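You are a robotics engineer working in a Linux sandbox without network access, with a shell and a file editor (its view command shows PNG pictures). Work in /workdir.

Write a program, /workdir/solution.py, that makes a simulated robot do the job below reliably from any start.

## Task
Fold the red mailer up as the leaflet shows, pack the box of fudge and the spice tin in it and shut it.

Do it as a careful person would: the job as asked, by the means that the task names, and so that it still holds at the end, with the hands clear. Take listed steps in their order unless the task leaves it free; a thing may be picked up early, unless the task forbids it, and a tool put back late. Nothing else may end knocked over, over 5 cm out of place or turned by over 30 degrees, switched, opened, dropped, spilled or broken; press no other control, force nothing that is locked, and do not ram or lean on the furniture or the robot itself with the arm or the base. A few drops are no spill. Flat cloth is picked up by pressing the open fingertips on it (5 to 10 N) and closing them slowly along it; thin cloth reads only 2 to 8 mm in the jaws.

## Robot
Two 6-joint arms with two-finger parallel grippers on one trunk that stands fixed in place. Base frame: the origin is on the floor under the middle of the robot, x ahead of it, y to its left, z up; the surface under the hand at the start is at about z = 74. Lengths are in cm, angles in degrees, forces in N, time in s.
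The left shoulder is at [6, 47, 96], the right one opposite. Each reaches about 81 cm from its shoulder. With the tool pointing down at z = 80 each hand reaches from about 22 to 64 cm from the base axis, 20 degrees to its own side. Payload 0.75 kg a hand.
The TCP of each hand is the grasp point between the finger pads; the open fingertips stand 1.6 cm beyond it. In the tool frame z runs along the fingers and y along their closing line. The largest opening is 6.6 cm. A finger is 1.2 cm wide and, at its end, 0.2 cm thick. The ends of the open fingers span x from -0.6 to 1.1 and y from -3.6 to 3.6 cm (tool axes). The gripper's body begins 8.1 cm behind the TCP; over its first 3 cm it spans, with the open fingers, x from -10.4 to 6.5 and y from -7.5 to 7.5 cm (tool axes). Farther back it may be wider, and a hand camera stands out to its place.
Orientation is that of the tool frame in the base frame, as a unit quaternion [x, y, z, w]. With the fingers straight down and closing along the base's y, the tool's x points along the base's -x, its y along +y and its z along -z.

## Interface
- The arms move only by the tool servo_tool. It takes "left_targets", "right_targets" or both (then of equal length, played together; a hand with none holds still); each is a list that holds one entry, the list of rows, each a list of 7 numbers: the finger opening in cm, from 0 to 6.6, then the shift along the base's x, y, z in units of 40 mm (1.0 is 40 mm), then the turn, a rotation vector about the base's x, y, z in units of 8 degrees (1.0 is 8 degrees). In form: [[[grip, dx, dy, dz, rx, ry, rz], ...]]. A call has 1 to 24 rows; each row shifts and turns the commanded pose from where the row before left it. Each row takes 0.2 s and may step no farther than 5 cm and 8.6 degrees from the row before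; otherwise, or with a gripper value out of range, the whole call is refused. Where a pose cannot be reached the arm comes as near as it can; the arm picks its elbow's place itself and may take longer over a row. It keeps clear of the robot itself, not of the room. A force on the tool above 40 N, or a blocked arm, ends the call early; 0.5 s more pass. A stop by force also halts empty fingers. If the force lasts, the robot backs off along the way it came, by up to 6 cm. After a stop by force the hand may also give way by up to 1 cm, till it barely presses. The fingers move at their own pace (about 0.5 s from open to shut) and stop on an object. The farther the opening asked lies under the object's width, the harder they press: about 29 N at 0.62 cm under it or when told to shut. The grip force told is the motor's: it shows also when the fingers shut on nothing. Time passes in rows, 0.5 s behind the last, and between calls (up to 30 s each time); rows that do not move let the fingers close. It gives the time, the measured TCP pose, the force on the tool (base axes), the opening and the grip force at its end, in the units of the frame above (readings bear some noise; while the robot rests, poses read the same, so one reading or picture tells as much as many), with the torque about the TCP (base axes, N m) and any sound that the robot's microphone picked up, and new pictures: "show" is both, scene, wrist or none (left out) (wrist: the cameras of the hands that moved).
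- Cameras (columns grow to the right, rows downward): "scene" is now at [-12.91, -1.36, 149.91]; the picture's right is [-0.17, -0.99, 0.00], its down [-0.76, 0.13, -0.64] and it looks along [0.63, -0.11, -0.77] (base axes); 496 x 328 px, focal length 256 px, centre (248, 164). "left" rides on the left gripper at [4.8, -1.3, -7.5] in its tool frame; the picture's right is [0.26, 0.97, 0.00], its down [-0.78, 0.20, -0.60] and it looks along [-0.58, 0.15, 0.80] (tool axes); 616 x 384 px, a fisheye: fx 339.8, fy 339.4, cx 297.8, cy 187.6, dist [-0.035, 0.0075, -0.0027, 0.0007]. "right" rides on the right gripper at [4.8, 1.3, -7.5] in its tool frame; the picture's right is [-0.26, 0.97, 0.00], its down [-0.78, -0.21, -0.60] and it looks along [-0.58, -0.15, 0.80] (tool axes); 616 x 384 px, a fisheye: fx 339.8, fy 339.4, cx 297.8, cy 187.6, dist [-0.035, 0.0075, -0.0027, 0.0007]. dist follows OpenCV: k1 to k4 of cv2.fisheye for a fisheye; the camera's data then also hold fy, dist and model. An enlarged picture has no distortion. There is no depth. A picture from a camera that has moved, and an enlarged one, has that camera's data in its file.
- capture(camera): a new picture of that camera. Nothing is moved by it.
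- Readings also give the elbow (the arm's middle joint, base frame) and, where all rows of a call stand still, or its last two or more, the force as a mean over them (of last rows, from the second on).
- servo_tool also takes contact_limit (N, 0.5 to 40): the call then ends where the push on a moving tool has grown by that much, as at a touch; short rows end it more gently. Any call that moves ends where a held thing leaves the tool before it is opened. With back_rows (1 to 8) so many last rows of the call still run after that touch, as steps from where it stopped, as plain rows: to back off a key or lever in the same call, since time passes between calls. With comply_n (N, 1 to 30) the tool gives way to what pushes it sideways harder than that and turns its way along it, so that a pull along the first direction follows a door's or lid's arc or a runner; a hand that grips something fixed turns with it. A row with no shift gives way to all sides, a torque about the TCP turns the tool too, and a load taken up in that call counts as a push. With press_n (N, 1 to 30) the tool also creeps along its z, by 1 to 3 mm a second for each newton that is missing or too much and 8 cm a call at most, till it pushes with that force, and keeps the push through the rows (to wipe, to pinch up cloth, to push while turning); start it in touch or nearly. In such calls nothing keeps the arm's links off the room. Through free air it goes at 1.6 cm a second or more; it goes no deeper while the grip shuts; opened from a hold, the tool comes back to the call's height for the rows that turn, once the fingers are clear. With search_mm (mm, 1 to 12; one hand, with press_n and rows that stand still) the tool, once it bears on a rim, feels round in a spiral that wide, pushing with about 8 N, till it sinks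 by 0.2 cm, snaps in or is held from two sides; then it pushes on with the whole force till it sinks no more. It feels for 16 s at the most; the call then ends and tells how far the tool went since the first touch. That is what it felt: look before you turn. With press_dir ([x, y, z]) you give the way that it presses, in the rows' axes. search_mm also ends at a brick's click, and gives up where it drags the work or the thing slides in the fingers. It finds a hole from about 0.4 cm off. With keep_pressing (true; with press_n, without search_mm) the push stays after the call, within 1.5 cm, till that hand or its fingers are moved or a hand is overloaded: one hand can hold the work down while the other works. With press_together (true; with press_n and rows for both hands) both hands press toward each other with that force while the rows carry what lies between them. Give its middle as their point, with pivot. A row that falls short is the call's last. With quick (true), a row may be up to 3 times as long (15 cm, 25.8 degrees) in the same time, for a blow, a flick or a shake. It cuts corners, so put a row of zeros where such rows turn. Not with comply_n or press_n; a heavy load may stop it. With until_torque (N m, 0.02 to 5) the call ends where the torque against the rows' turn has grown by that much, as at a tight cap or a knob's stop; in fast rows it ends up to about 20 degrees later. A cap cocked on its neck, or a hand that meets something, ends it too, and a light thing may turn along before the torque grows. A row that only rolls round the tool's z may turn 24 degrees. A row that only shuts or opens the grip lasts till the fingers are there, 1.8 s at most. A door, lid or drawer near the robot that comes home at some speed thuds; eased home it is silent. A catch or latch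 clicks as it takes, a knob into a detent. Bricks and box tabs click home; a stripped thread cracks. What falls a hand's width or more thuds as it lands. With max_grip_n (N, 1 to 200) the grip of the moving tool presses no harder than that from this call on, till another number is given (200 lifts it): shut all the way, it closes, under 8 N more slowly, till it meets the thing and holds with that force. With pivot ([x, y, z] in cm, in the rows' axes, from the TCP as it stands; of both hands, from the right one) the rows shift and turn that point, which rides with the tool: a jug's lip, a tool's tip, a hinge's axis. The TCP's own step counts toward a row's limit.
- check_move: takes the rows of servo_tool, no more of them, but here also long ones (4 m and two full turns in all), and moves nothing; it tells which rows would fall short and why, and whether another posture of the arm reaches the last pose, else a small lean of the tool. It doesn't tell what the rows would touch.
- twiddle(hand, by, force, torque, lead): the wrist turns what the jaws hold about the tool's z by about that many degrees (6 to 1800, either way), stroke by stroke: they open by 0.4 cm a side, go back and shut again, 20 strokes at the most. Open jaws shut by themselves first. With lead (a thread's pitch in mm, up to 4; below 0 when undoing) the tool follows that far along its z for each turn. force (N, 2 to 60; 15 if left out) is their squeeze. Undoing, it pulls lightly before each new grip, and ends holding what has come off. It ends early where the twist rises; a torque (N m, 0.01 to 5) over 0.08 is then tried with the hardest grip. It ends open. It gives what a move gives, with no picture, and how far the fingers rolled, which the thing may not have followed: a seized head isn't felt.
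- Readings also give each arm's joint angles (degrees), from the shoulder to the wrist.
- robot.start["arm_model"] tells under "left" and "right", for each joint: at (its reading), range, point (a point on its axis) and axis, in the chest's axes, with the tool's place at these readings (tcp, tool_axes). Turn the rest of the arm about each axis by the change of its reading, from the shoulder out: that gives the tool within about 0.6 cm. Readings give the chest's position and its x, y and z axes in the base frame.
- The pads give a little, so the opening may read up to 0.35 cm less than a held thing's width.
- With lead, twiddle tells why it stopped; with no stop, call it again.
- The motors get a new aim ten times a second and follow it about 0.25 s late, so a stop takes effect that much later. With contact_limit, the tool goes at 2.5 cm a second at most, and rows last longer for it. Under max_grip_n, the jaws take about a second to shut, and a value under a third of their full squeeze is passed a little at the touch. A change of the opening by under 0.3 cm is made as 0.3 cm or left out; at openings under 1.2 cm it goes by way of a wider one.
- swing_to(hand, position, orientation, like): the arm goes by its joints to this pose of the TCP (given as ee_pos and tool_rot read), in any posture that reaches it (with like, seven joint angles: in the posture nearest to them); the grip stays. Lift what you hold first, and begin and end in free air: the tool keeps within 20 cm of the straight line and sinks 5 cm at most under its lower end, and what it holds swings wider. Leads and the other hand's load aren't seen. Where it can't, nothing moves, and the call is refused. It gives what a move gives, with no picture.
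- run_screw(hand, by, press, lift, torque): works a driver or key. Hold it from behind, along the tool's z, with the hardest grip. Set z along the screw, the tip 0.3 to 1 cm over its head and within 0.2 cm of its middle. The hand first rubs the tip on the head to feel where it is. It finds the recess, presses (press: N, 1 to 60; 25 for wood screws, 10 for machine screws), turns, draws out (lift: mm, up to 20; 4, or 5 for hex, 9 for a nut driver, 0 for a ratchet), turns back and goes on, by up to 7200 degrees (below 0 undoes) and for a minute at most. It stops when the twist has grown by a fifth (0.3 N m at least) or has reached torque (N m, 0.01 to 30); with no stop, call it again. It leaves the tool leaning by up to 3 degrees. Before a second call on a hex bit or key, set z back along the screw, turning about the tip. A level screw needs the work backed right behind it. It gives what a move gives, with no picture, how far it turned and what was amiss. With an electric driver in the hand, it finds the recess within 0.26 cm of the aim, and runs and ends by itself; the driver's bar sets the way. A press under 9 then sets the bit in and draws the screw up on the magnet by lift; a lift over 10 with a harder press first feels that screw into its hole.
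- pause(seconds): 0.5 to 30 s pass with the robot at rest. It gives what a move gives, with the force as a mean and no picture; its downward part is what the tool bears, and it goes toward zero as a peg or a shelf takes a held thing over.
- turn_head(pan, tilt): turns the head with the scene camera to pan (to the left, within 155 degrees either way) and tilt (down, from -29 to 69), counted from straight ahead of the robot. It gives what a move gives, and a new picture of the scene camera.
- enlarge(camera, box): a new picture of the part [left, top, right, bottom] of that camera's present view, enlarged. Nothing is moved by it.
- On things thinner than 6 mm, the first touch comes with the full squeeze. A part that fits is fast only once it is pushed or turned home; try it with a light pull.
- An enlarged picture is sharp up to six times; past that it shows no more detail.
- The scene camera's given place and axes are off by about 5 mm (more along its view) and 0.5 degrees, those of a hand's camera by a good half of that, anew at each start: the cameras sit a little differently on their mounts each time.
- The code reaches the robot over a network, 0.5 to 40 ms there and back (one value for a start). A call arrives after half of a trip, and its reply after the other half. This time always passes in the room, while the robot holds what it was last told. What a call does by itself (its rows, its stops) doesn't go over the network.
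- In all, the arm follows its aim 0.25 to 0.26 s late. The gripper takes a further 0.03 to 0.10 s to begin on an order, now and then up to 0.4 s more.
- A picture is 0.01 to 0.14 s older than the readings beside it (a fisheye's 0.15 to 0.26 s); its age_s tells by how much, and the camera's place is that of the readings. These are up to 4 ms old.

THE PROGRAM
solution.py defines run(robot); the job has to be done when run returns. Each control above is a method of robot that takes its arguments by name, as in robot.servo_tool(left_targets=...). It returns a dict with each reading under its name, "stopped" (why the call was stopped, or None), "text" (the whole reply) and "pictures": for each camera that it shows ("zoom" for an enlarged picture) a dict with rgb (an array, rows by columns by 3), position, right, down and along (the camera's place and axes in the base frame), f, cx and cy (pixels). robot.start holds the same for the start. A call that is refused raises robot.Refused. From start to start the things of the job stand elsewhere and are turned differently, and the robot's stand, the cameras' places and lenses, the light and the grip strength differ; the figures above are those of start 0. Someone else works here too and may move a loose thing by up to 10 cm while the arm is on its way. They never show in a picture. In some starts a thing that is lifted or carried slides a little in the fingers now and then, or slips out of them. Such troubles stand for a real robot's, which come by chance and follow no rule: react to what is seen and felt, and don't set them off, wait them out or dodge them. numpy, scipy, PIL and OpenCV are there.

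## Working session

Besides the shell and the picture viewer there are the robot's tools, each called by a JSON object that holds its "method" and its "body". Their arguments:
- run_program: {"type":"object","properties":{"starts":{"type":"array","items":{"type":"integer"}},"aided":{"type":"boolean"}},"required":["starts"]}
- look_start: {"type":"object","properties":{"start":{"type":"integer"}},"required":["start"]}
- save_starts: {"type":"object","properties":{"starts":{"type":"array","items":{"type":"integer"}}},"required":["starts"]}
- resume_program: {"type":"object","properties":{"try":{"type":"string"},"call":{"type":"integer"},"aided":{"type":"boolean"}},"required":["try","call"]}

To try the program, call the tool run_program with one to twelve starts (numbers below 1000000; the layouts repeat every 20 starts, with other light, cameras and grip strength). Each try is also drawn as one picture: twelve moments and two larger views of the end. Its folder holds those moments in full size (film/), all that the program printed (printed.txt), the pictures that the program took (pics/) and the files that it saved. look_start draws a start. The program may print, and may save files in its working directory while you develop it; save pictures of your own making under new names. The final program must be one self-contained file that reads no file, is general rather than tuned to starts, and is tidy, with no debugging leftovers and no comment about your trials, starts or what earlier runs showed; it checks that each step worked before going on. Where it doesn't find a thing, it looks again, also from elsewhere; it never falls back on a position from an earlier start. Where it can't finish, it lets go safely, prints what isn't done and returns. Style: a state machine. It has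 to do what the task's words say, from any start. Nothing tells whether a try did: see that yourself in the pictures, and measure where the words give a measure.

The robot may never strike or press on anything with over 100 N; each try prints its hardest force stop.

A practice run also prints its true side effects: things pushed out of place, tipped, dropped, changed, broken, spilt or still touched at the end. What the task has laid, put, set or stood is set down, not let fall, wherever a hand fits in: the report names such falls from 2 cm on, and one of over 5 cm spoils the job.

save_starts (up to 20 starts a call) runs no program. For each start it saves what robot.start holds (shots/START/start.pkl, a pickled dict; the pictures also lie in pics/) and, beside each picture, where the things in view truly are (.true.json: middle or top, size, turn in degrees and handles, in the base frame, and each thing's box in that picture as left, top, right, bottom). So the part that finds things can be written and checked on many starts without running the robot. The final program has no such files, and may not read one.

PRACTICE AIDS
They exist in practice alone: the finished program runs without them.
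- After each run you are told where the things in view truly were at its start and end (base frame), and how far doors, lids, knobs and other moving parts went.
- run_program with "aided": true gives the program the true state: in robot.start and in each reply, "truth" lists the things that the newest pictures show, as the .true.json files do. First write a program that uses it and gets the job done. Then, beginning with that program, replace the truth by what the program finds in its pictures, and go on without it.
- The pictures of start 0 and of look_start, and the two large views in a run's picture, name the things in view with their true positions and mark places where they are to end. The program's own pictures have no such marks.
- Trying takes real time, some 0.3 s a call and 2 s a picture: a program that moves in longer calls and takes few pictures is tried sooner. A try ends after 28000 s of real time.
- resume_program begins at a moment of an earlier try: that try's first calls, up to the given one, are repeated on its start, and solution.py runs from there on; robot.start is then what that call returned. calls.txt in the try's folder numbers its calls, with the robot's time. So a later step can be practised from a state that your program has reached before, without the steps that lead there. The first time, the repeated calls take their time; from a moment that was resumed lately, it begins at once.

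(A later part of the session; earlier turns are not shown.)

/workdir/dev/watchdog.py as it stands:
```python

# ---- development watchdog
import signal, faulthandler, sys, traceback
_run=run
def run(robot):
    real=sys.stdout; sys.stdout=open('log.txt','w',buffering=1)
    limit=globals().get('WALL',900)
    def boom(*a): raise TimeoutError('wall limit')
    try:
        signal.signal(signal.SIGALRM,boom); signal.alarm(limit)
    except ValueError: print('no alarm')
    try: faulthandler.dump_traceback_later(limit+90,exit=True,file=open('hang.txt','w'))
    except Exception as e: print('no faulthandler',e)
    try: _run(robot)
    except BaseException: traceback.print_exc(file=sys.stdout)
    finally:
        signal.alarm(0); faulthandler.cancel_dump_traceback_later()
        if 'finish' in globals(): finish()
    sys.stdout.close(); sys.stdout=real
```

```bash
cd /workdir; wc -l src/*.py dev/*.py | tail -50; cat dev/build.sh; cat dev/e0.py
```

```text
   246 src/l_job.py
    28 dev/aid.py
    88 dev/aid2.py
    48 dev/cal1.py
    46 dev/cal2.py
     9 dev/cal3.py
    11 dev/cal4.py
     2 dev/e0.py
    28 dev/e1.py
    41 dev/e10.py
     6 dev/e11.py
    23 dev/e12.py
    37 dev/e13.py
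    17 dev/e14.py
    37 dev/e15.py
    11 dev/e16.py
    24 dev/e2.py
    33 dev/e20.py
    20 dev/e3.py
    22 dev/e4.py
    38 dev/e5.py
    31 dev/e6.py
    35 dev/e7.py
    29 dev/e8.py
    55 dev/e9.py
    87 dev/fake.py
    40 dev/feas.py
    26 dev/feas2.py
    29 dev/feas3.py
     5 dev/fit1.py
    38 dev/fit2.py
    44 dev/fit3.py
    26 dev/fk2.py
    20 dev/gr.py
    34 dev/kin.py
    83 dev/lib0.py
    62 dev/model.py
    12 dev/mont.py
    35 dev/off.py
    20 dev/rect.py
    19 dev/t_find.py
    10 dev/t_plan.py
    22 dev/t_room.py
    17 dev/t_sight.py
    14 dev/t_terms.py
    17 dev/top.py
    17 dev/top2.py
    17 dev/views.py
    19 dev/watchdog.py
  3915 total
#!/bin/bash
cd /workdir; cat src/[a-y]_*.py dev/aid.py dev/aid2.py "$@" dev/watchdog.py > solution.py; python3 -m py_compile solution.py && echo built
WALL=9000
ATTEMPTS=2
```

```bash
cd /workdir; cat src/a_core.py src/b_arms.py
```

```text
import re
from collections import namedtuple
from functools import lru_cache

import cv2
import numpy as np
from scipy.spatial.transform import Rotation

# --------------------------------------------------------------------------
# Geometry (cm and degrees throughout)
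# --------------------------------------------------------------------------
TABLE = 74.0
UP = np.array([0.0, 0.0, 1.0])
HANDS = ("left", "right")


class Trouble(Exception):
    """A step did not go as planned."""


def unit(v):
    v = np.asarray(v, float)
    return v / np.linalg.norm(v)


def sind(a):
    return np.sin(np.radians(a))


def cosd(a):
    return np.cos(np.radians(a))


def wrap(a, period=360.0):
    return (a + period / 2) % period - period / 2


def rot_x(a):
    c, s = cosd(a), sind(a)
    return np.array([[1, 0, 0], [0, c, -s], [0, s, c]])


def rot_y(a):
    c, s = cosd(a), sind(a)
    return np.array([[c, 0, s], [0, 1, 0], [-s, 0, c]])


def rot_z(a):
    c, s = cosd(a), sind(a)
    return np.array([[c, -s, 0], [s, c, 0], [0, 0, 1]])


def from_rotvec(w):
    return cv2.Rodrigues(np.radians(np.asarray(w, float)))[0]


def to_rotvec(R):
    return np.degrees(Rotation.from_matrix(R).as_rotvec())


def robust_fit(misfit, x, doubt, widths):
    """Gauss-Newton steps on misfit(x), with x near zero by `doubt` and misfits beyond `widths` counting less.

    Returns x, its weight matrix and the misfits.
    """
    doubt = np.asarray(doubt, float)
    for width in widths:
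        r = misfit(x)
        J = np.column_stack([(misfit(x + 1e-3 * d) - r) / 1e-3 for d in np.diag(doubt)])
        step = np.zeros(len(x))
        for _ in range(6):
            weight = 1 / (1 + ((r + J @ step) / width) ** 2)
            H = J.T @ (weight[:, None] * J) + np.eye(len(x))
            step = -np.linalg.solve(H, J.T @ (weight * r) + x / doubt)
        x = x + step * doubt
    return x, H / np.outer(doubt, doubt), misfit(x)


def tool_frame(z, y):
    """Tool axes with the fingers along z and closing as nearly along y as can be."""
    z = unit(z)
    y = unit(np.asarray(y, float) - z * (z @ y))
    return np.column_stack([np.cross(y, z), y, z])


def steps_between(a, b, step, turn):
    need = max(np.linalg.norm(b[0] - a[0]) / step, np.linalg.norm(to_rotvec(b[1] @ a[1].T)) / turn)
    return max(1, int(np.ceil(need - 1e-6)))


def through(poses, step=1.0, turn=6.0):
    """Poses (p, R, opening) on straight lines through some poses, the first left out."""
    way = []
    for a, b in zip(poses, poses[1:]):
        n, w = steps_between(a, b, step, turn), to_rotvec(b[1] @ a[1].T)
        way += [(a[0] + (b[0] - a[0]) * f, from_rotvec(w * f) @ a[1], a[2] + (b[2] - a[2]) * f) for f in np.arange(1, n + 1) / n]
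    return way


def moved(pose, shift, opening=None):
    return pose[0] + shift, pose[1], pose[2] if opening is None else opening


# --------------------------------------------------------------------------
# Arm kinematics
# --------------------------------------------------------------------------
MIRROR = {"left": -1.0, "right": 1.0}
SHOULDER = {"left": np.array([6.0, 47.0, 96.0]), "right": np.array([6.0, -47.0, 96.0])}
UPPER_ARM = np.array([6.0, 0.0, 30.0])
FOREARM = 30.0
WRIST_TO_TCP = 20.0
FLANGE = np.array([[0.0, 0, 1], [0, 1, 0], [-1, 0, 0]])
JOINT_RANGE = np.array([[-170, 170], [-100, 66], [16, 172], [-168, 168], [9, 121], [-168, 168]], float)


def arm_chain(hand, q):
    """TCP, tool axes, joint axes and a point on each joint axis."""
    s = MIRROR[hand]
    waist = rot_z(s * q[0])
    upper = waist @ rot_y(q[1])
    fore = upper @ rot_y(q[2] - 90)
    rolled = fore @ rot_x(s * q[3])
    bent = rolled @ rot_y(q[4])
    elbow = SHOULDER[hand] + upper @ UPPER_ARM
    wrist = elbow + FOREARM * fore[:, 0]
    axes = np.array([s * UP, waist[:, 1], waist[:, 1], s * fore[:, 0], rolled[:, 1], s * bent[:, 0]])
    points = np.array([SHOULDER[hand], SHOULDER[hand], elbow, wrist, wrist, wrist])
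    return wrist + WRIST_TO_TCP * bent[:, 0], bent @ rot_x(s * q[5]) @ FLANGE, axes, points


def forward(hand, q):
    return arm_chain(hand, q)[:2]


def inverse(hand, p, R):
    """Joint angles for a pose (elbow up, wrist bent forward), or None if it is too far."""
    s = MIRROR[hand]
    w = p - WRIST_TO_TCP * R[:, 2] - SHOULDER[hand]
    a, d = np.linalg.norm(UPPER_ARM), np.linalg.norm(w)
    if not 10.0 < d < a + FOREARM - 0.01:
        return None
    waist = np.degrees(np.arctan2(w[1], w[0]))
    rise = np.degrees(np.arcsin(w[2] / d))
    upper = rise + np.degrees(np.arccos((a * a + d * d - FOREARM**2) / (2 * a * d)))
    fore = rise - np.degrees(np.arccos((FOREARM**2 + d * d - a * a) / (2 * FOREARM * d)))
    shoulder = np.degrees(np.arctan2(UPPER_ARM[2], UPPER_ARM[0])) - upper
    W = (rot_z(waist) @ rot_y(-fore)).T @ R @ FLANGE.T
    wrist = np.degrees([np.arctan2(W[1, 0], -W[2, 0]), np.arccos(np.clip(W[0, 0], -1, 1)), np.arctan2(W[0, 1], W[0, 2])])
    return np.array([s * waist, shoulder, 90 - fore - shoulder, s * wrist[0], wrist[1], s * wrist[2]])


def joint_margin(q):
    """Degrees left to the nearest end of the joints' working ranges."""
    return -99.0 if q is None else float(min((q - JOINT_RANGE[:, 0]).min(), (JOINT_RANGE[:, 1] - q).min()))


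# --------------------------------------------------------------------------
# The shape of a hand, for keeping clear
# --------------------------------------------------------------------------
OPEN, SHUT = 6.6, 0.0
TIP = np.array([0.25, 0.0, 1.6])
PLATFORM_EDGE, PLATFORM_TOP = 17.0, 83.3


def hand_boxes(opening):
    """(low corner, high corner) of the boxes that make up a hand, in tool axes."""
    boxes = [((-2.3, -7.5, -10.2), (2.3, 7.5, -7.6)), ((-12.0, -2.4, -13.5), (-2.3, 2.4, -8.6)),
             ((2.3, -2.6, -10.0), (6.5, 2.6, -7.0)), ((-3.0, -3.0, -23.0), (3.0, 3.0, -10.2))]
    for low, high, half, thick in ((0.4, 1.6, 0.8, 0.45), (-1.4, 0.4, 1.3, 1.05), (-3.2, -1.4, 1.9, 1.7), (-7.6, -3.2, 2.6, 2.3)):
        boxes.append(((0.25 - half, opening / 2, low), (0.25 + half, opening / 2 + thick, high)))
        boxes.append(((0.25 - half, -opening / 2 - thick, low), (0.25 + half, -opening / 2, high)))
    return np.array(boxes)


@lru_cache(maxsize=None)
def hand_points(opening):
    """Points along the edges of a hand's boxes."""
    points = []
    for low, high in hand_boxes(opening):
        grid = np.stack(np.meshgrid(*[np.linspace(a, b, 2 + int((b - a) / 2.2)) for a, b in zip(low, high)]), -1).reshape(-1, 3)
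        points.append(grid[((grid == low) | (grid == high)).sum(1) >= 2])
    return np.concatenate(points)


def hand_cloud(pose):
    return pose[0] + hand_points(round(float(pose[2]), 1)) @ pose[1].T


def distance_to_hand(points, pose):
    """Distance of the nearest of some points from a hand at (p, R, opening); below 0 inside it."""
    boxes = hand_boxes(pose[2])
    local = ((points - pose[0]) @ pose[1])[:, None]
    gap = np.maximum(boxes[:, 0] - local, local - boxes[:, 1])
    return float((np.linalg.norm(np.maximum(gap, 0), axis=-1) + np.minimum(gap.max(-1), 0)).min())


def hands_gap(a, b):
    return min(distance_to_hand(hand_cloud(a), b), distance_to_hand(hand_cloud(b), a))


def platform_gap(pose):
    cloud = hand_cloud(pose)
    return float(np.maximum(cloud[:, 0] - PLATFORM_EDGE, cloud[:, 2] - PLATFORM_TOP).min())


def hand_frame(lean, closing, camera):
    """Tool axes for a hand that leans by the level vector `lean` (degrees), its fisheye on the side `camera`."""
    angle = np.linalg.norm(lean)
    R = tool_frame(-UP * cosd(angle) - np.asarray(lean) / max(angle, 1e-9) * sind(angle), closing)
    return R if R[:, 0] @ camera > 0 else R @ rot_z(180)


def tips_at(point, R, opening=SHUT, finger=None):
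    """The pose with the fingertips' middle at a point, or the pad's tip of the finger on the side `finger`."""
    tip = TIP if finger is None else TIP + [0, np.sign(R[:, 1] @ finger) * opening / 2, 0]
    return point - R @ tip, R, opening


# --------------------------------------------------------------------------
# Moving the soft arms precisely
# --------------------------------------------------------------------------
STICTION = np.array([0.15, 0.96, 0.40, 0.22, 0.27, 0.21])
CREEP = np.array([0.1, 0.04, 0.14, 0.25, 0.4, 0.5])
ROW_SHIFT, ROW_TURN = 4.9, 8.4
BODY_MARGIN = 1.0


def sag(hand, q):
    """How far gravity draws each joint from its aim."""
    _, R, axes, points = arm_chain(hand, q)
    lever = np.cross(-UP, axes)
    upper, fore, tool = lever @ (points[2] - points[1]) / 30, lever @ (points[3] - points[2]) / 30, lever @ R[:, 2]
    return np.array([0, 0.67 * upper[1] + 0.98 * fore[1], 0.35 * fore[2], 0.43 * tool[3], 0.47 * tool[4], 0])


class Arm:
    """One arm: what it was told, where it is, and what its readings are off by."""

    def __init__(self, hand, reading):
        self.hand = hand
        self.zero, self.base, self.tool, self.mount = np.zeros(6), np.zeros(3), np.zeros(3), np.zeros(6)
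        self.lag = np.zeros(6)
        self.sent = (np.array(reading[hand + "_ee_pos"]), Rotation.from_quat(reading[hand + "_tool_rot"]).as_matrix())
        self.time = reading["t"]
        self.read(reading)
        self.grip = min(OPEN, self.width)
        self.goal = self.q.copy()
        self.learn()

    def read(self, reading):
        self.read_pose = (np.array(reading[self.hand + "_ee_pos"]),
                          Rotation.from_quat(reading[self.hand + "_tool_rot"]).as_matrix())
        q = inverse(self.hand, *self.read_pose)
        self.q = np.delete(reading[self.hand + "_joint angles"], 2) if q is None else q
        self.force = np.array(reading[self.hand + "_wrist_force"])
        self.width = reading[self.hand + "_grip_width"]

    def place(self, q):
        """Where the tool truly is when the joints read q."""
        p, R = forward(self.hand, q + self.zero)
        return p + self.base + R @ self.tool, R

    def joints(self, p, R):
        """What the joints read when the tool truly is at a pose, or None."""
        q = inverse(self.hand, p - self.base - R @ self.tool, R)
        return None if q is None else q - self.zero

    def camera(self, picture, q):
        """A picture of this hand's camera, with the camera's true place."""
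        local, (p, R) = shifted(in_axes(picture, *forward(self.hand, q)), self.mount), self.place(q)
        return in_axes(local, -R.T @ p, R.T)

    @property
    def pose(self):
        return *self.place(self.q), self.grip

    @property
    def tips(self):
        p, R, _ = self.pose
        return p + R @ TIP

    @property
    def target(self):
        """Where the tool was last meant to go."""
        return *self.place(self.goal), self.grip

    def learn(self):
        """With the hand in free air: note the offset between commands and the motors' aim."""
        p, R = forward(self.hand, self.q - self.lag - sag(self.hand, self.q))
        self.offset = (p - self.sent[0], self.sent[1].T @ R)

    def halt(self, grip):
        """After a stop, the motors aim at where the arm stands."""
        self.goal, self.grip = self.q.copy(), grip
        self.lag = np.clip(-sag(self.hand, self.q), -STICTION, STICTION)
        self.learn()

    def rest(self, until):
        """Standing joints creep toward their aim."""
        eased = self.lag * np.exp(-CREEP * max(0.0, until - self.time))
        self.goal = self.goal + eased - self.lag
        self.lag, self.time = eased, until

    def solve(self, p, R):
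        q = self.joints(p, R)
        if joint_margin(q) < -2:
            raise Trouble(f"the {self.hand} hand cannot reach {np.round(p, 1)}")
        return q

    def can_reach(self, poses, margin=2.0):
        """Whether the joints and the robot's own body let the hand get to all these poses."""
        for p, R, opening in poses:
            q = self.joints(p, R)
            if joint_margin(q) < margin or platform_gap((*forward(self.hand, q), opening)) < BODY_MARGIN:
                return False
        return True

    def joint_way(self, pose, start=None, step=4.0, turn=7.0):
        """Poses on the way there by the joints."""
        a, b = self.goal if start is None else self.solve(*start[:2]), self.solve(*pose[:2])
        probe = [self.place(a + (b - a) * k / 8) for k in range(9)]
        n = 8 * max(max(np.linalg.norm(y[0] - x[0]) / step, np.linalg.norm(to_rotvec(y[1] @ x[1].T)) / turn)
                    for x, y in zip(probe, probe[1:]))
        n = max(1, int(np.ceil(max(n, np.abs(b - a).max() / 12))))
        return [(*self.place(a + (b - a) * k / n), pose[2]) for k in range(1, n + 1)]

    def aims(self, poses):
        """Commanded poses that lead the joints by their friction; the first only takes up the slack."""
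        joints = [self.solve(*pose[:2]) for pose in poses]
        out = []
        for k, q in enumerate(joints):
            step = q - self.goal
            self.lag = np.where(np.abs(step) > 0.02, -np.sign(step) * STICTION, self.lag)
            for aim in ([self.goal, q] if k == 0 else [q]):
                p, R = forward(self.hand, aim - self.lag - sag(self.hand, aim))
                out.append((p - self.offset[0], R @ self.offset[1].T))
            self.goal = q
        return out


class Rig:
    """Both arms and the cameras."""

    def __init__(self, robot):
        self.robot = robot
        self.reply, self.time = robot.start, robot.start["t"]
        self.arms = {hand: Arm(hand, robot.start) for hand in HANDS}
        self.clicks = 0

    def __getitem__(self, hand):
        return self.arms[hand]

    def call(self, tool, **arguments):
        self.reply = getattr(self.robot, tool)(**arguments)
        self.clicks += sum(line.count("click") for line in self.reply["text"].split("\n") if line.startswith("heard"))
        if "left_ee_pos" in self.reply:
            self.time = self.reply["t"]
            for arm in self.arms.values():
                arm.read(self.reply)
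        return self.reply

    def hindrance(self, ways):
        """Why the hands cannot follow some ways, or None."""
        for hand, way in ways.items():
            if min(joint_margin(self[hand].joints(*pose[:2])) for pose in way) < -2:
                return f"a way is out of the {hand} hand's reach"
        limit = min(0.2, hands_gap(self["left"].pose, self["right"].pose) - 0.2)
        for k in range(max(map(len, ways.values()))):
            if hands_gap(*[ways[hand][min(k, len(ways[hand]) - 1)] if hand in ways else self[hand].pose for hand in HANDS]) < limit:
                return "the hands would meet"
        return None

    def follow(self, ways, free=False, settle=0, carrying=False, **options):
        """Lead the hands through lists of true poses (p, R, opening), one pose a row.

        free says that the hands end in free air. Returns why the motion was stopped, or None.
        """
        count = max(map(len, ways.values()))
        ways = {hand: list(way) + [way[-1]] * (count - len(way) + settle) for hand, way in ways.items()}
        if self.hindrance(ways):
            raise Trouble(self.hindrance(ways))
        aims, grips, rows, steps = {}, {}, {hand: [] for hand in ways}, []
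        for hand, way in ways.items():
            self[hand].rest(self.time)
            aims[hand], grips[hand] = self[hand].aims(way), [self[hand].grip] + [pose[2] for pose in way]
        for k in range(count + settle + 1):
            parts = max(steps_between(self[h].sent, aims[h][k], ROW_SHIFT, ROW_TURN) for h in ways)
            steps += [k] * parts
            for hand in ways:
                arm, (p, R) = self[hand], aims[hand][k]
                row = [grips[hand][k], *((p - arm.sent[0]) / 4 / parts), *(to_rotvec(R @ arm.sent[1].T) / 8 / parts)]
                rows[hand] += [[float(x) for x in row]] * parts
                arm.sent, arm.grip = (p, R), grips[hand][k]
        size, show = int(np.ceil(len(steps) / np.ceil(len(steps) / 24))), options.pop("show", None)
        for first in range(0, len(steps), size):
            batch = {hand + "_targets": [rows[hand][first:first + size]] for hand in ways}
            if show and first + size >= len(steps):
                batch["show"] = show
            reply = self.call("servo_tool", **batch, **options)
            stopped = reply["stopped"] or ("a move fell short" if "out of reach" in reply["text"] else None)
            if stopped:
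                row = re.search(r"row (\d+)", stopped)
                done = steps[min(first + (int(row[1]) - 1 if row else 0), len(steps) - 1)]
                for hand in ways:
                    self[hand].halt(grips[hand][done])
                if "held thing" in stopped and not carrying:
                    done = min(max(1, done - 1), count + settle - 1)
                    return self.follow({hand: way[done:] for hand, way in ways.items()}, free, **options) if done else None
                if "contact_limit" not in options:
                    raise Trouble(stopped)
                break
        for hand in ways:
            arm = self[hand]
            arm.time = self.time
            if free or options.get("press_n"):
                arm.goal = arm.q.copy()
                arm.learn()
        return self.reply["stopped"]

    def line(self, hand, *poses, step=1.0, turn=6.0, **options):
        """Straight lines from pose to pose."""
        return self.follow({hand: through([self[hand].target, *poses], step, turn)}, **options)

    def insist(self, hand, pose, lead):
        """Lead a loaded hand farther until it truly is at a pose; returns by how much its command then leads."""
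        for _ in range(3):
            lag = pose[0] - self[hand].pose[0]
            if np.linalg.norm(lag) < 0.15 or np.linalg.norm(lead) > 1.2:
                break
            lead = lead + 0.8 * lag
            self.follow({hand: [moved(pose, lead)]}, settle=1)
        return lead

    def travel(self, goals, **options):
        """Through free air by the joints."""
        return self.follow({hand: self[hand].joint_way(pose) for hand, pose in goals.items()}, free=True, **options)

    def press(self, hand, force, direction=-UP, rows=6, **options):
        """Creep along a direction until the hand pushes with this force."""
        arm = self[hand]
        self.call("servo_tool", **{hand + "_targets": [[[float(arm.grip)] + [0.0] * 6] * rows]},
                  press_n=force, press_dir=[float(x) for x in direction], **options)
        arm.goal, arm.time = arm.q.copy(), self.time
        arm.learn()
        return self.reply["stopped"]

    def nudge(self, hand, shift):
        """Move a hand's command by a small step, whatever holds the hand back."""
        arm = self[hand]
        rows = [[float(x) for x in (arm.grip, *(shift / 8), 0, 0, 0)]] * 2
        stopped = self.call("servo_tool", **{hand + "_targets": [rows]})["stopped"]
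        arm.sent, arm.goal, arm.time = (arm.sent[0] + shift, arm.sent[1]), arm.q.copy(), self.time
        if stopped:
            arm.halt(arm.grip)
            raise Trouble(stopped)
```

```bash
cd /workdir; cat src/c_model.py src/d_calib.py
```

```text
# --------------------------------------------------------------------------
# The mailer: panels of the blank in its own axes (u across, v toward the lid)
# --------------------------------------------------------------------------
CARD = 0.28
SIDES = {"L": -1.0, "R": 1.0}


def build_panels():
    """name: (parent, point on the crease, crease axis, outline)."""

    def both(half):
        return half + [(-u, v) for u, v in half[::-1]]

    panels = {
        "base": (None, None, None, both([(8.83, -5.4), (8.83, 5.4)])),
        "front": ("base", (0, -5.4), (-1, 0), both([(0.4, -10.85), (0.85, -11.2), (1.1, -11.9), (8.48, -11.9), (8.48, -5.4)])),
        "back": ("base", (0, 5.4), (1, 0), both([(8.48, 5.4), (8.48, 11.9)])),
        "lid": ("back", (0, 11.9), (1, 0), both([(7.75, 11.9), (7.75, 22.38)])),
        "flap": ("lid", (0, 22.38), (1, 0),
                 both([(7.25, 22.38), (7.25, 26.1), (7.05, 27.0), (6.6, 27.65), (5.95, 28.1), (5.1, 28.28)])),
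    }
    ear = [(8.48, 5.75), (13.1, 5.75), (13.45, 6.1), (13.45, 10.1), (11.0, 11.55), (8.48, 11.65)]
    wing = [(7.75, 12.2), (8.6, 12.35), (9.7, 12.85), (11.0, 13.85), (12.2, 15.1), (13.3, 16.55), (13.3, 19.8), (7.75, 21.75)]
    for side, s in SIDES.items():
        for name, parent, outline in (
            ("back ear", "back", ear),
            ("front ear", "front", [(u, -v) for u, v in ear]),
            ("outer", "base", [(8.83, -5.52), (15.33, -5.52), (15.33, 5.52), (8.83, 5.52)]),
            ("top", "outer " + side, [(15.33, -5.12), (16.02, -5.12), (16.02, 5.12), (15.33, 5.12)]),
            ("inner", "top " + side, [(16.02, -5.12), (22.28, -4.85), (22.28, 4.85), (16.02, 5.12)]),
            ("wing", "lid", wing),
        ):
            panels[f"{name} {side}"] = (parent, (s * outline[0][0], 0), (0, -s), [(s * u, v) for u, v in outline])
    return panels


PANELS = build_panels()


def outline_edges(outline):
    """(start, end, outward normal) of each edge of an outline."""
    outline = np.array(outline, float)
    turn = np.sign(cv2.contourArea(outline.astype("f4"), True))
    return [(a, b, turn * unit([b[1] - a[1], a[0] - b[0]])) for a, b in zip(outline, np.roll(outline, -1, 0))]


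def edge_samples(step=0.45):
    """Panel number, place and outward normal of points along all panels' edges, the tabs left out."""
    rows = [(k, *(a + (b - a) * f), 0.0, *normal, 0.0)
            for k, panel in enumerate(PANELS.values()) for a, b, normal in outline_edges(panel[3])
            for count in [max(1, int(np.linalg.norm(b - a) / step))] for f in (np.arange(count) + 0.5) / count]
    rows = np.array([row for row in rows if not (abs(row[1]) > 22 and 1.5 < abs(row[2]) < 4.2)])
    return rows[:, 0].astype(int), rows[:, 1:4], rows[:, 4:]


def outline_grid(outline, step=0.8):
    """Points spread over a panel and along its edges."""
    outline = np.array(outline, "f4")
    grid = np.stack(np.meshgrid(*[np.linspace(a, b, 2 + int((b - a) / step)) for a, b in zip(outline.min(0), outline.max(0))]), -1)
    inside = [p for p in grid.reshape(-1, 2).tolist() if cv2.pointPolygonTest(outline, p, True) > -0.01]
    return np.pad(np.concatenate([inside, outline]), ((0, 0), (0, 1)))


EDGE_PANEL, EDGE_POINT, EDGE_NORMAL = edge_samples()
PANEL_GRID = {name: outline_grid(panel[3]) for name, panel in PANELS.items()}
PANEL_BOUNDS = [np.array([(*normal, -normal @ a) for a, _, normal in outline_edges(cv2.convexHull(np.array(panel[3], "f4"))[:, 0])])
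                for panel in PANELS.values()]


class Mailer:
    """Where the mailer lies and how far each crease is folded."""

    def __init__(self, x, y, yaw, angles=None):
        self.x, self.y, self.yaw = x, y, yaw
        self.angles = dict.fromkeys(PANELS, 0.0) | (angles or {})

    @property
    def axes(self):
        return rot_z(self.yaw)

    def at(self, u, v, height=0.0):
        return np.array([self.x, self.y, TABLE]) + self.axes @ [u, v, height]

    def changed(self, shift=(0.0, 0.0, 0.0), angles=None):
        return Mailer(self.x + shift[0], self.y + shift[1], self.yaw + shift[2], self.angles | (angles or {}))

    def panel_poses(self):
        """For each panel, (R, t) that take its flat mid-plane points to the base frame."""
        poses = {}
        for name, (parent, point, axis, _) in PANELS.items():
            if parent is None:
                poses[name] = (self.axes, self.at(0, 0, CARD / 2))
            elif self.angles[name] == 0:
                poses[name] = poses[parent]
            else:
                R, t = poses[parent]
                fold, crease = from_rotvec(self.angles[name] * np.array([*axis, 0.0])), np.array([*point, 0.0])
                poses[name] = (R @ fold, t + R @ (crease - fold @ crease))
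        return poses

    def corners(self):
        """The corners of each panel."""
        return [np.pad(PANELS[name][3], ((0, 0), (0, 1))) @ R.T + t for name, (R, t) in self.panel_poses().items()]

    def edges(self, eye, which=slice(None)):
        """Points, tangents and outward normals of the panels' edges, on the faces turned to an eye."""
        R, t = (np.array(part)[EDGE_PANEL[which]] for part in zip(*self.panel_poses().values()))
        points, normals = np.einsum("nij,nj->ni", R, EDGE_POINT[which]) + t, np.einsum("nij,nj->ni", R, EDGE_NORMAL[which])
        face = R[:, :, 2] * np.sign(((eye - points) * R[:, :, 2]).sum(1, keepdims=True))
        return points + face * CARD / 2, np.cross(face, normals), normals

    def ray_hits(self, eye, points):
        """For each panel and ray from an eye through a point: where they meet (1 is at the point), or infinity."""
        hits = []
        for (R, t), bounds in zip(self.panel_poses().values(), PANEL_BOUNDS):
            origin, rays = (eye - t) @ R, (points - eye) @ R
            reach = (np.sign(origin[2]) * CARD / 2 - origin[2]) / (rays[:, 2] + 1e-12)
            inside = ((origin[:2] + reach[:, None] * rays[:, :2]) @ bounds[:, :2].T + bounds[:, 2]).max(1) <= 0
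            hits.append(np.where(inside & (reach > 0), reach, np.inf))
        return np.array(hits)

    def silhouette(self, eye):
        """Which edge points have no other panel just beyond them, as seen from an eye."""
        points, tangents, normals = self.edges(eye)
        across = np.cross(points - eye, tangents)
        across /= np.linalg.norm(across, axis=1, keepdims=True)
        slant = (across * normals).sum(1, keepdims=True)
        free = np.isinf(self.ray_hits(eye, points + 0.4 * np.sign(slant) * across)).all(0)
        return np.flatnonzero(free & (np.abs(slant[:, 0]) > 0.15))

    def clearance(self, poses, panels=None):
        """How near a hand comes, in any of some poses, to the panels that stand up."""
        points = [PANEL_GRID[name] @ R.T + t for name, (R, t) in self.panel_poses().items()
                  if R[2, 2] < 0.95 and (panels is None or name in panels)]
        return min(distance_to_hand(np.concatenate(points), pose) for pose in poses) - CARD / 2 if points else np.inf

# --------------------------------------------------------------------------
# Cameras and calibration against the flat blank
# --------------------------------------------------------------------------
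def project(camera, points):
    """Pixel places of points."""
    d = np.asarray(points) - camera["position"]
    x, y, z = d @ camera["right"], d @ camera["down"], d @ camera["along"]
    if camera.get("model") == "fisheye":
        r = np.hypot(x, y) + 1e-9
        angle = np.arctan2(r, z)
        scale = angle * np.polyval([*camera["dist"][::-1], 1.0], angle * angle) / r
        return np.stack([camera["cx"] + camera["f"] * x * scale, camera["cy"] + camera["fy"] * y * scale], -1) - 0.5
    z = np.maximum(z, 1e-3)
    return np.stack([camera["cx"] + camera["f"] * x / z, camera["cy"] + camera["f"] * y / z], -1) - 0.5


def shifted(camera, x):
    """The camera moved by x[:3] and turned about its own place by the rotation vector x[3:]."""
    R = from_rotvec(x[3:])
    return {**camera, "position": np.asarray(camera["position"]) + x[:3],
            **{axis: R @ np.asarray(camera[axis]) for axis in ("right", "down", "along")}}


def in_axes(camera, p, R):
    """The camera as given in the axes R that stand at p."""
    return {**camera, "position": R.T @ (camera["position"] - p), **{axis: R.T @ camera[axis] for axis in ("right", "down", "along")}}


def sample(image, xy):
    return cv2.remap(image, xy[..., 0].astype("f4"), xy[..., 1].astype("f4"), cv2.INTER_LINEAR,
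                     borderMode=cv2.BORDER_CONSTANT, borderValue=np.nan)


def is_red(rgb):
    return (rgb[..., 0] - rgb[..., 1] > 0.22 * (rgb[..., 0] + rgb[..., 1] + 20)) & (rgb[..., 2] > 0.55 * rgb[..., 1])


def is_green(rgb):
    return (rgb[..., 1] > 1.06 * rgb[..., 0]) & (rgb[..., 1] > 0.92 * rgb[..., 2]) & (rgb[..., 1] > 45)


def is_hand(rgb):
    return (np.ptp(rgb, axis=-1) < 0.3 * rgb.max(-1) + 6) & (rgb.max(-1) < 125) & ~is_green(rgb)


def is_backdrop(rgb):
    return (rgb[..., 0] - rgb[..., 1] < 0.08 * (rgb[..., 0] + rgb[..., 1] + 20)) & ~is_hand(rgb)


def redness(rgb):
    return ((rgb[..., :1] - rgb[..., 1:2]) / (rgb[..., :1] + rgb[..., 1:2] + 20)) * 150


def smoothed(picture, gains=1.0):
    """The picture with a smoothed and colour-balanced image, in which overexposed parts stay white."""
    return {**picture, **{key: np.array(picture[key], float) for key in ("position", "right", "down", "along")},
            "image": cv2.GaussianBlur(np.minimum(picture["rgb"] * gains, 255 * np.min(gains)).astype("f4"), (0, 0), 0.7)}


def find_edges(camera, points, tangents, outward, reach, inside, outside, measure=None):
    """Search across some edges for a step from one kind of colour to another.

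    Returns which of the points have one, where it lies in the picture, and the direction across it.
    """
    start = project(camera, points)
    along = project(camera, points + 0.02 * tangents) - start
    across = np.stack([along[:, 1], -along[:, 0]], 1) / (np.linalg.norm(along, axis=1, keepdims=True) + 1e-9)
    across *= np.sign(((project(camera, points + 0.02 * outward) - start) * across).sum(1, keepdims=True))
    steps = np.arange(-reach - 3, reach + 3.1, 0.5)
    colours = sample(camera["image"], start[:, None] + steps[None, :, None] * across[:, None])
    values = measure(colours) if measure else colours
    k = np.arange(len(steps) - 12)
    score = np.nan_to_num(np.linalg.norm(values[:, k + 8] - values[:, k + 4], axis=-1))
    score *= inside(colours[:, k]) * outside(colours[:, k + 12]) * np.exp(-0.5 * (steps[k + 6] / (0.8 * reach)) ** 2)
    found = np.flatnonzero(score.max(1) > 6)
    best = score.argmax(1)[found]
    part = values[found[:, None], best[:, None] + np.arange(13)]
    rise = part[:, :1] - part[:, -1:]
    share = np.clip(((part - part[:, -1:]) * rise).sum(-1) / ((rise * rise).sum(-1) + 1e-9), 0, 1)
    return found, start[found] + (steps[best] + 0.5 * (np.nansum(share, 1) - 0.5))[:, None] * across[found], across[found]


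def fit_to_edges(camera, rim, reaches, doubt, *colours):
    """The shift of a camera that lays a rim (points, tangents, outward) on its edges, and the fit's weight matrix."""
    x = np.zeros(6)
    for reach in reaches:
        found, edge, across = find_edges(shifted(camera, x), *rim, reach, *colours)
        if len(found) < 28:
            return None
        blur = max(0.5, reach / 10)
        x, weight, errors = robust_fit(lambda y: ((project(shifted(camera, y), rim[0][found]) - edge) * across).sum(1) / blur,
                                       x, doubt, (4, 2))
    return (x, weight) if np.median(np.abs(errors)) < 1.4 else None


def finger_rim():
    """The edges of the open fingers' ends, in tool axes."""
    rim = []
    for s in (-1, 1):
        for start, way, outward, lengths in (
            ((-0.08, 3.3, 1.6), (1, 0, 0), (0, 0, 1), np.linspace(0.2, 0.85, 6)),
            ((-0.1, 3.3, 1.6), (-0.36, 0.1, -1), (-1, 0, 0), np.linspace(0.3, 4.5, 12)),
            ((0.86, 3.6, 1.6), (0.203, 0.43, -1), (1, 0, 0), np.linspace(0.4, 3.0, 8)),
        ):
            rim += [np.array([np.add(start, np.multiply(way, d)), way, outward]) * [1, s, 1] for d in lengths]
    return tuple(np.swapaxes(rim, 0, 1))


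def find_mount(hand, views):
    """How a hand's camera sits on its mount, from the open fingers in its pictures."""
    fits = [fit_to_edges(in_axes(picture, *forward(hand, q)), finger_rim(), (24, 16, 10, 6, 4, 3),
                         [0.25] * 3 + [0.25] * 3, is_hand, lambda rgb: ~is_hand(rgb)) for q, picture in views]
    fits = [fit[0] for fit in fits if fit is not None]
    return np.median(fits, 0) if fits else np.zeros(6)


def fit_to_blank(camera, blank, reaches=(45, 40, 30, 20, 12, 8, 5, 4, 4), doubt=(3, 3, 3, 6, 6, 6)):
    rim = blank.edges(camera["position"], blank.silhouette(camera["position"]))
    return fit_to_edges(camera, rim, reaches, doubt, is_red, is_green, redness)


def camera_change(camera, other):
    """The shift that takes one camera's place and axes to another's."""
    axes = [np.column_stack([c[axis] for axis in ("right", "down", "along")]) for c in (camera, other)]
    return np.r_[other["position"] - camera["position"], to_rotvec(axes[1] @ axes[0].T)]


def calibrate(rig, views, blank):
    """Find the arms' errors, the scene camera's error and the blank's place from (camera name, joints, picture) views.

    Returns the blank, the scene camera's shift and how many views of each camera agree with them.
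    """
    fitted = []
    for name, q, picture in views:
        fit = fit_to_blank(picture, blank, *([(24, 16, 12, 8, 5, 4), [2.0] * 6] if name == "scene" else []))
        if fit is not None:
            spread = 2 * np.linalg.inv(fit[1]) + np.diag([0.03**2] * 3 + [0.1**2] * 3)
            fitted.append((name, q, picture, fit[0], np.linalg.cholesky(np.linalg.inv(spread)).T))
    mounts = {hand: find_mount(hand, [view[1:] for view in views if view[0] == hand]) for hand in HANDS}
    doubt = np.r_[np.tile([0.7, 0.7, 0.7, 2.5, 2.5, 3] + [0.3] * 3 + [0.15] * 3 + [0.15] * 3, 2), [0.5] * 6, 2.0, 2.0, 3.0]

    def misfit(x):
        for hand, own in zip(HANDS, (x[:15], x[15:30])):
            rig[hand].zero, rig[hand].base, rig[hand].tool = own[:6], own[6:9], own[9:12]
            rig[hand].mount = mounts[hand] + np.r_[0, 0, 0, own[12:]]
        out, turn = [], rot_z(x[38])
        for name, q, picture, seen, weight in fitted:
            camera = shifted(picture, x[30:36]) if name == "scene" else rig[name].camera(picture, q)
            camera = in_axes(camera, blank.at(0, 0) + [x[36], x[37], 0] - turn @ blank.at(0, 0), turn)
            out.append(weight @ (camera_change(picture, camera) - seen))
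        return np.concatenate(out)

    x, _, errors = robust_fit(misfit, np.zeros(39), doubt, (100, 10, 3))
    errors = np.abs(errors).reshape(-1, 6).max(1)
    good = {name: sum(f[0] == name and e < 6 for f, e in zip(fitted, errors)) for name in (*HANDS, "scene")}
    return blank.changed(x[36:]), x[30:36], good


def track(mailer, cameras, doubts, slack, loose):
    """Fit the mailer's silhouette to some pictures.

    doubts: how far each camera may be off; slack: how far the mailer may have moved (cm);
    loose: how far some creases may be off. Returns the mailer, each camera's shift and its count of fitting edge points.
    """
    names, first = list(loose), 3 + len(loose)
    doubt = np.concatenate([[slack, slack, 5 * slack], list(loose.values()), *doubts])

    def state(y):
        return (mailer.changed(y[:3], {name: mailer.angles[name] + d for name, d in zip(names, y[3:])}),
                [shifted(camera, shift) for camera, shift in zip(cameras, y[first:].reshape(-1, 6))])

    def misfit(y):
        m, seen = state(y)
        return np.concatenate([((project(camera, m.edges(camera["position"], which)[0]) - edge) * across).sum(1) / blur
                               for camera, (which, edge, across) in zip(seen, matches)])

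    x = np.zeros(len(doubt))
    for reach in [r for r in (2.4, 1.8, 1.3, 0.9, 0.6, 0.4, 0.25, 0.15, 0.15) if r <= max(0.6, 1.5 * slack)]:
        m, seen = state(x)
        matches, blur = [], max(1.0, 4 * reach)
        for camera in seen:
            which = m.silhouette(camera["position"])
            rim = m.edges(camera["position"], which)
            pixels = reach * camera["f"] / np.percentile(np.linalg.norm(rim[0] - camera["position"], axis=1), 25)
            found, edge, across = find_edges(camera, *rim, int(np.clip(pixels, 3, 45)), is_red, is_backdrop, redness)
            matches.append((which[found], edge, across))
        x, _, errors = robust_fit(misfit, x, doubt, (1.5,))
    errors = np.split(np.abs(errors), np.cumsum([len(match[0]) for match in matches]))
    return state(x)[0], x[first:].reshape(-1, 6), [int((e < 1.5).sum()) for e in errors[:-1]]


def covered(mailer, camera):
    """Which pixels of a picture the mailer would fill."""
    mask, points = np.zeros(camera["image"].shape[:2], np.uint8), mailer.edges(camera["position"])[0]
    pixels = np.round(4 * np.clip(project(camera, points), -2000, 3000)).astype(np.int32)
    ahead = (points - camera["position"]) @ camera["along"] > 0.5
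    for k in range(len(PANELS)):
        if (ahead & (EDGE_PANEL == k)).sum() > 2:
            cv2.fillPoly(mask, [pixels[ahead & (EDGE_PANEL == k)]], 1, shift=2)
    return mask


def best_match(options, cameras, cost=lambda m: 0):
    """The one of some mailers that best fills the red of some pictures."""
    votes = [is_red(camera["image"]) * 1.0 - is_backdrop(camera["image"]) for camera in cameras]
    return max(options, key=lambda m: sum(vote[covered(m, camera) > 0].sum() for vote, camera in zip(votes, cameras)) - cost(m))


def scan(mailer, cameras, name, span):
    """The mailer with one crease at its best angle within a span."""
    angles = mailer.angles[name] + np.arange(-span, span + 1, 2.5)
    return best_match([mailer.changed(angles={name: angle}) for angle in angles[angles > -4]], cameras,
                      lambda m: 3 * abs(m.angles[name] - mailer.angles[name]))


def mismatch(mailer, camera):
    """The share of the mailer's expected picture in which the table is seen instead."""
    mask = covered(mailer, camera) > 0
    red, green = is_red(camera["image"])[mask].sum(), is_green(camera["image"])[mask].sum()
    return green / (red + green + 1)
```

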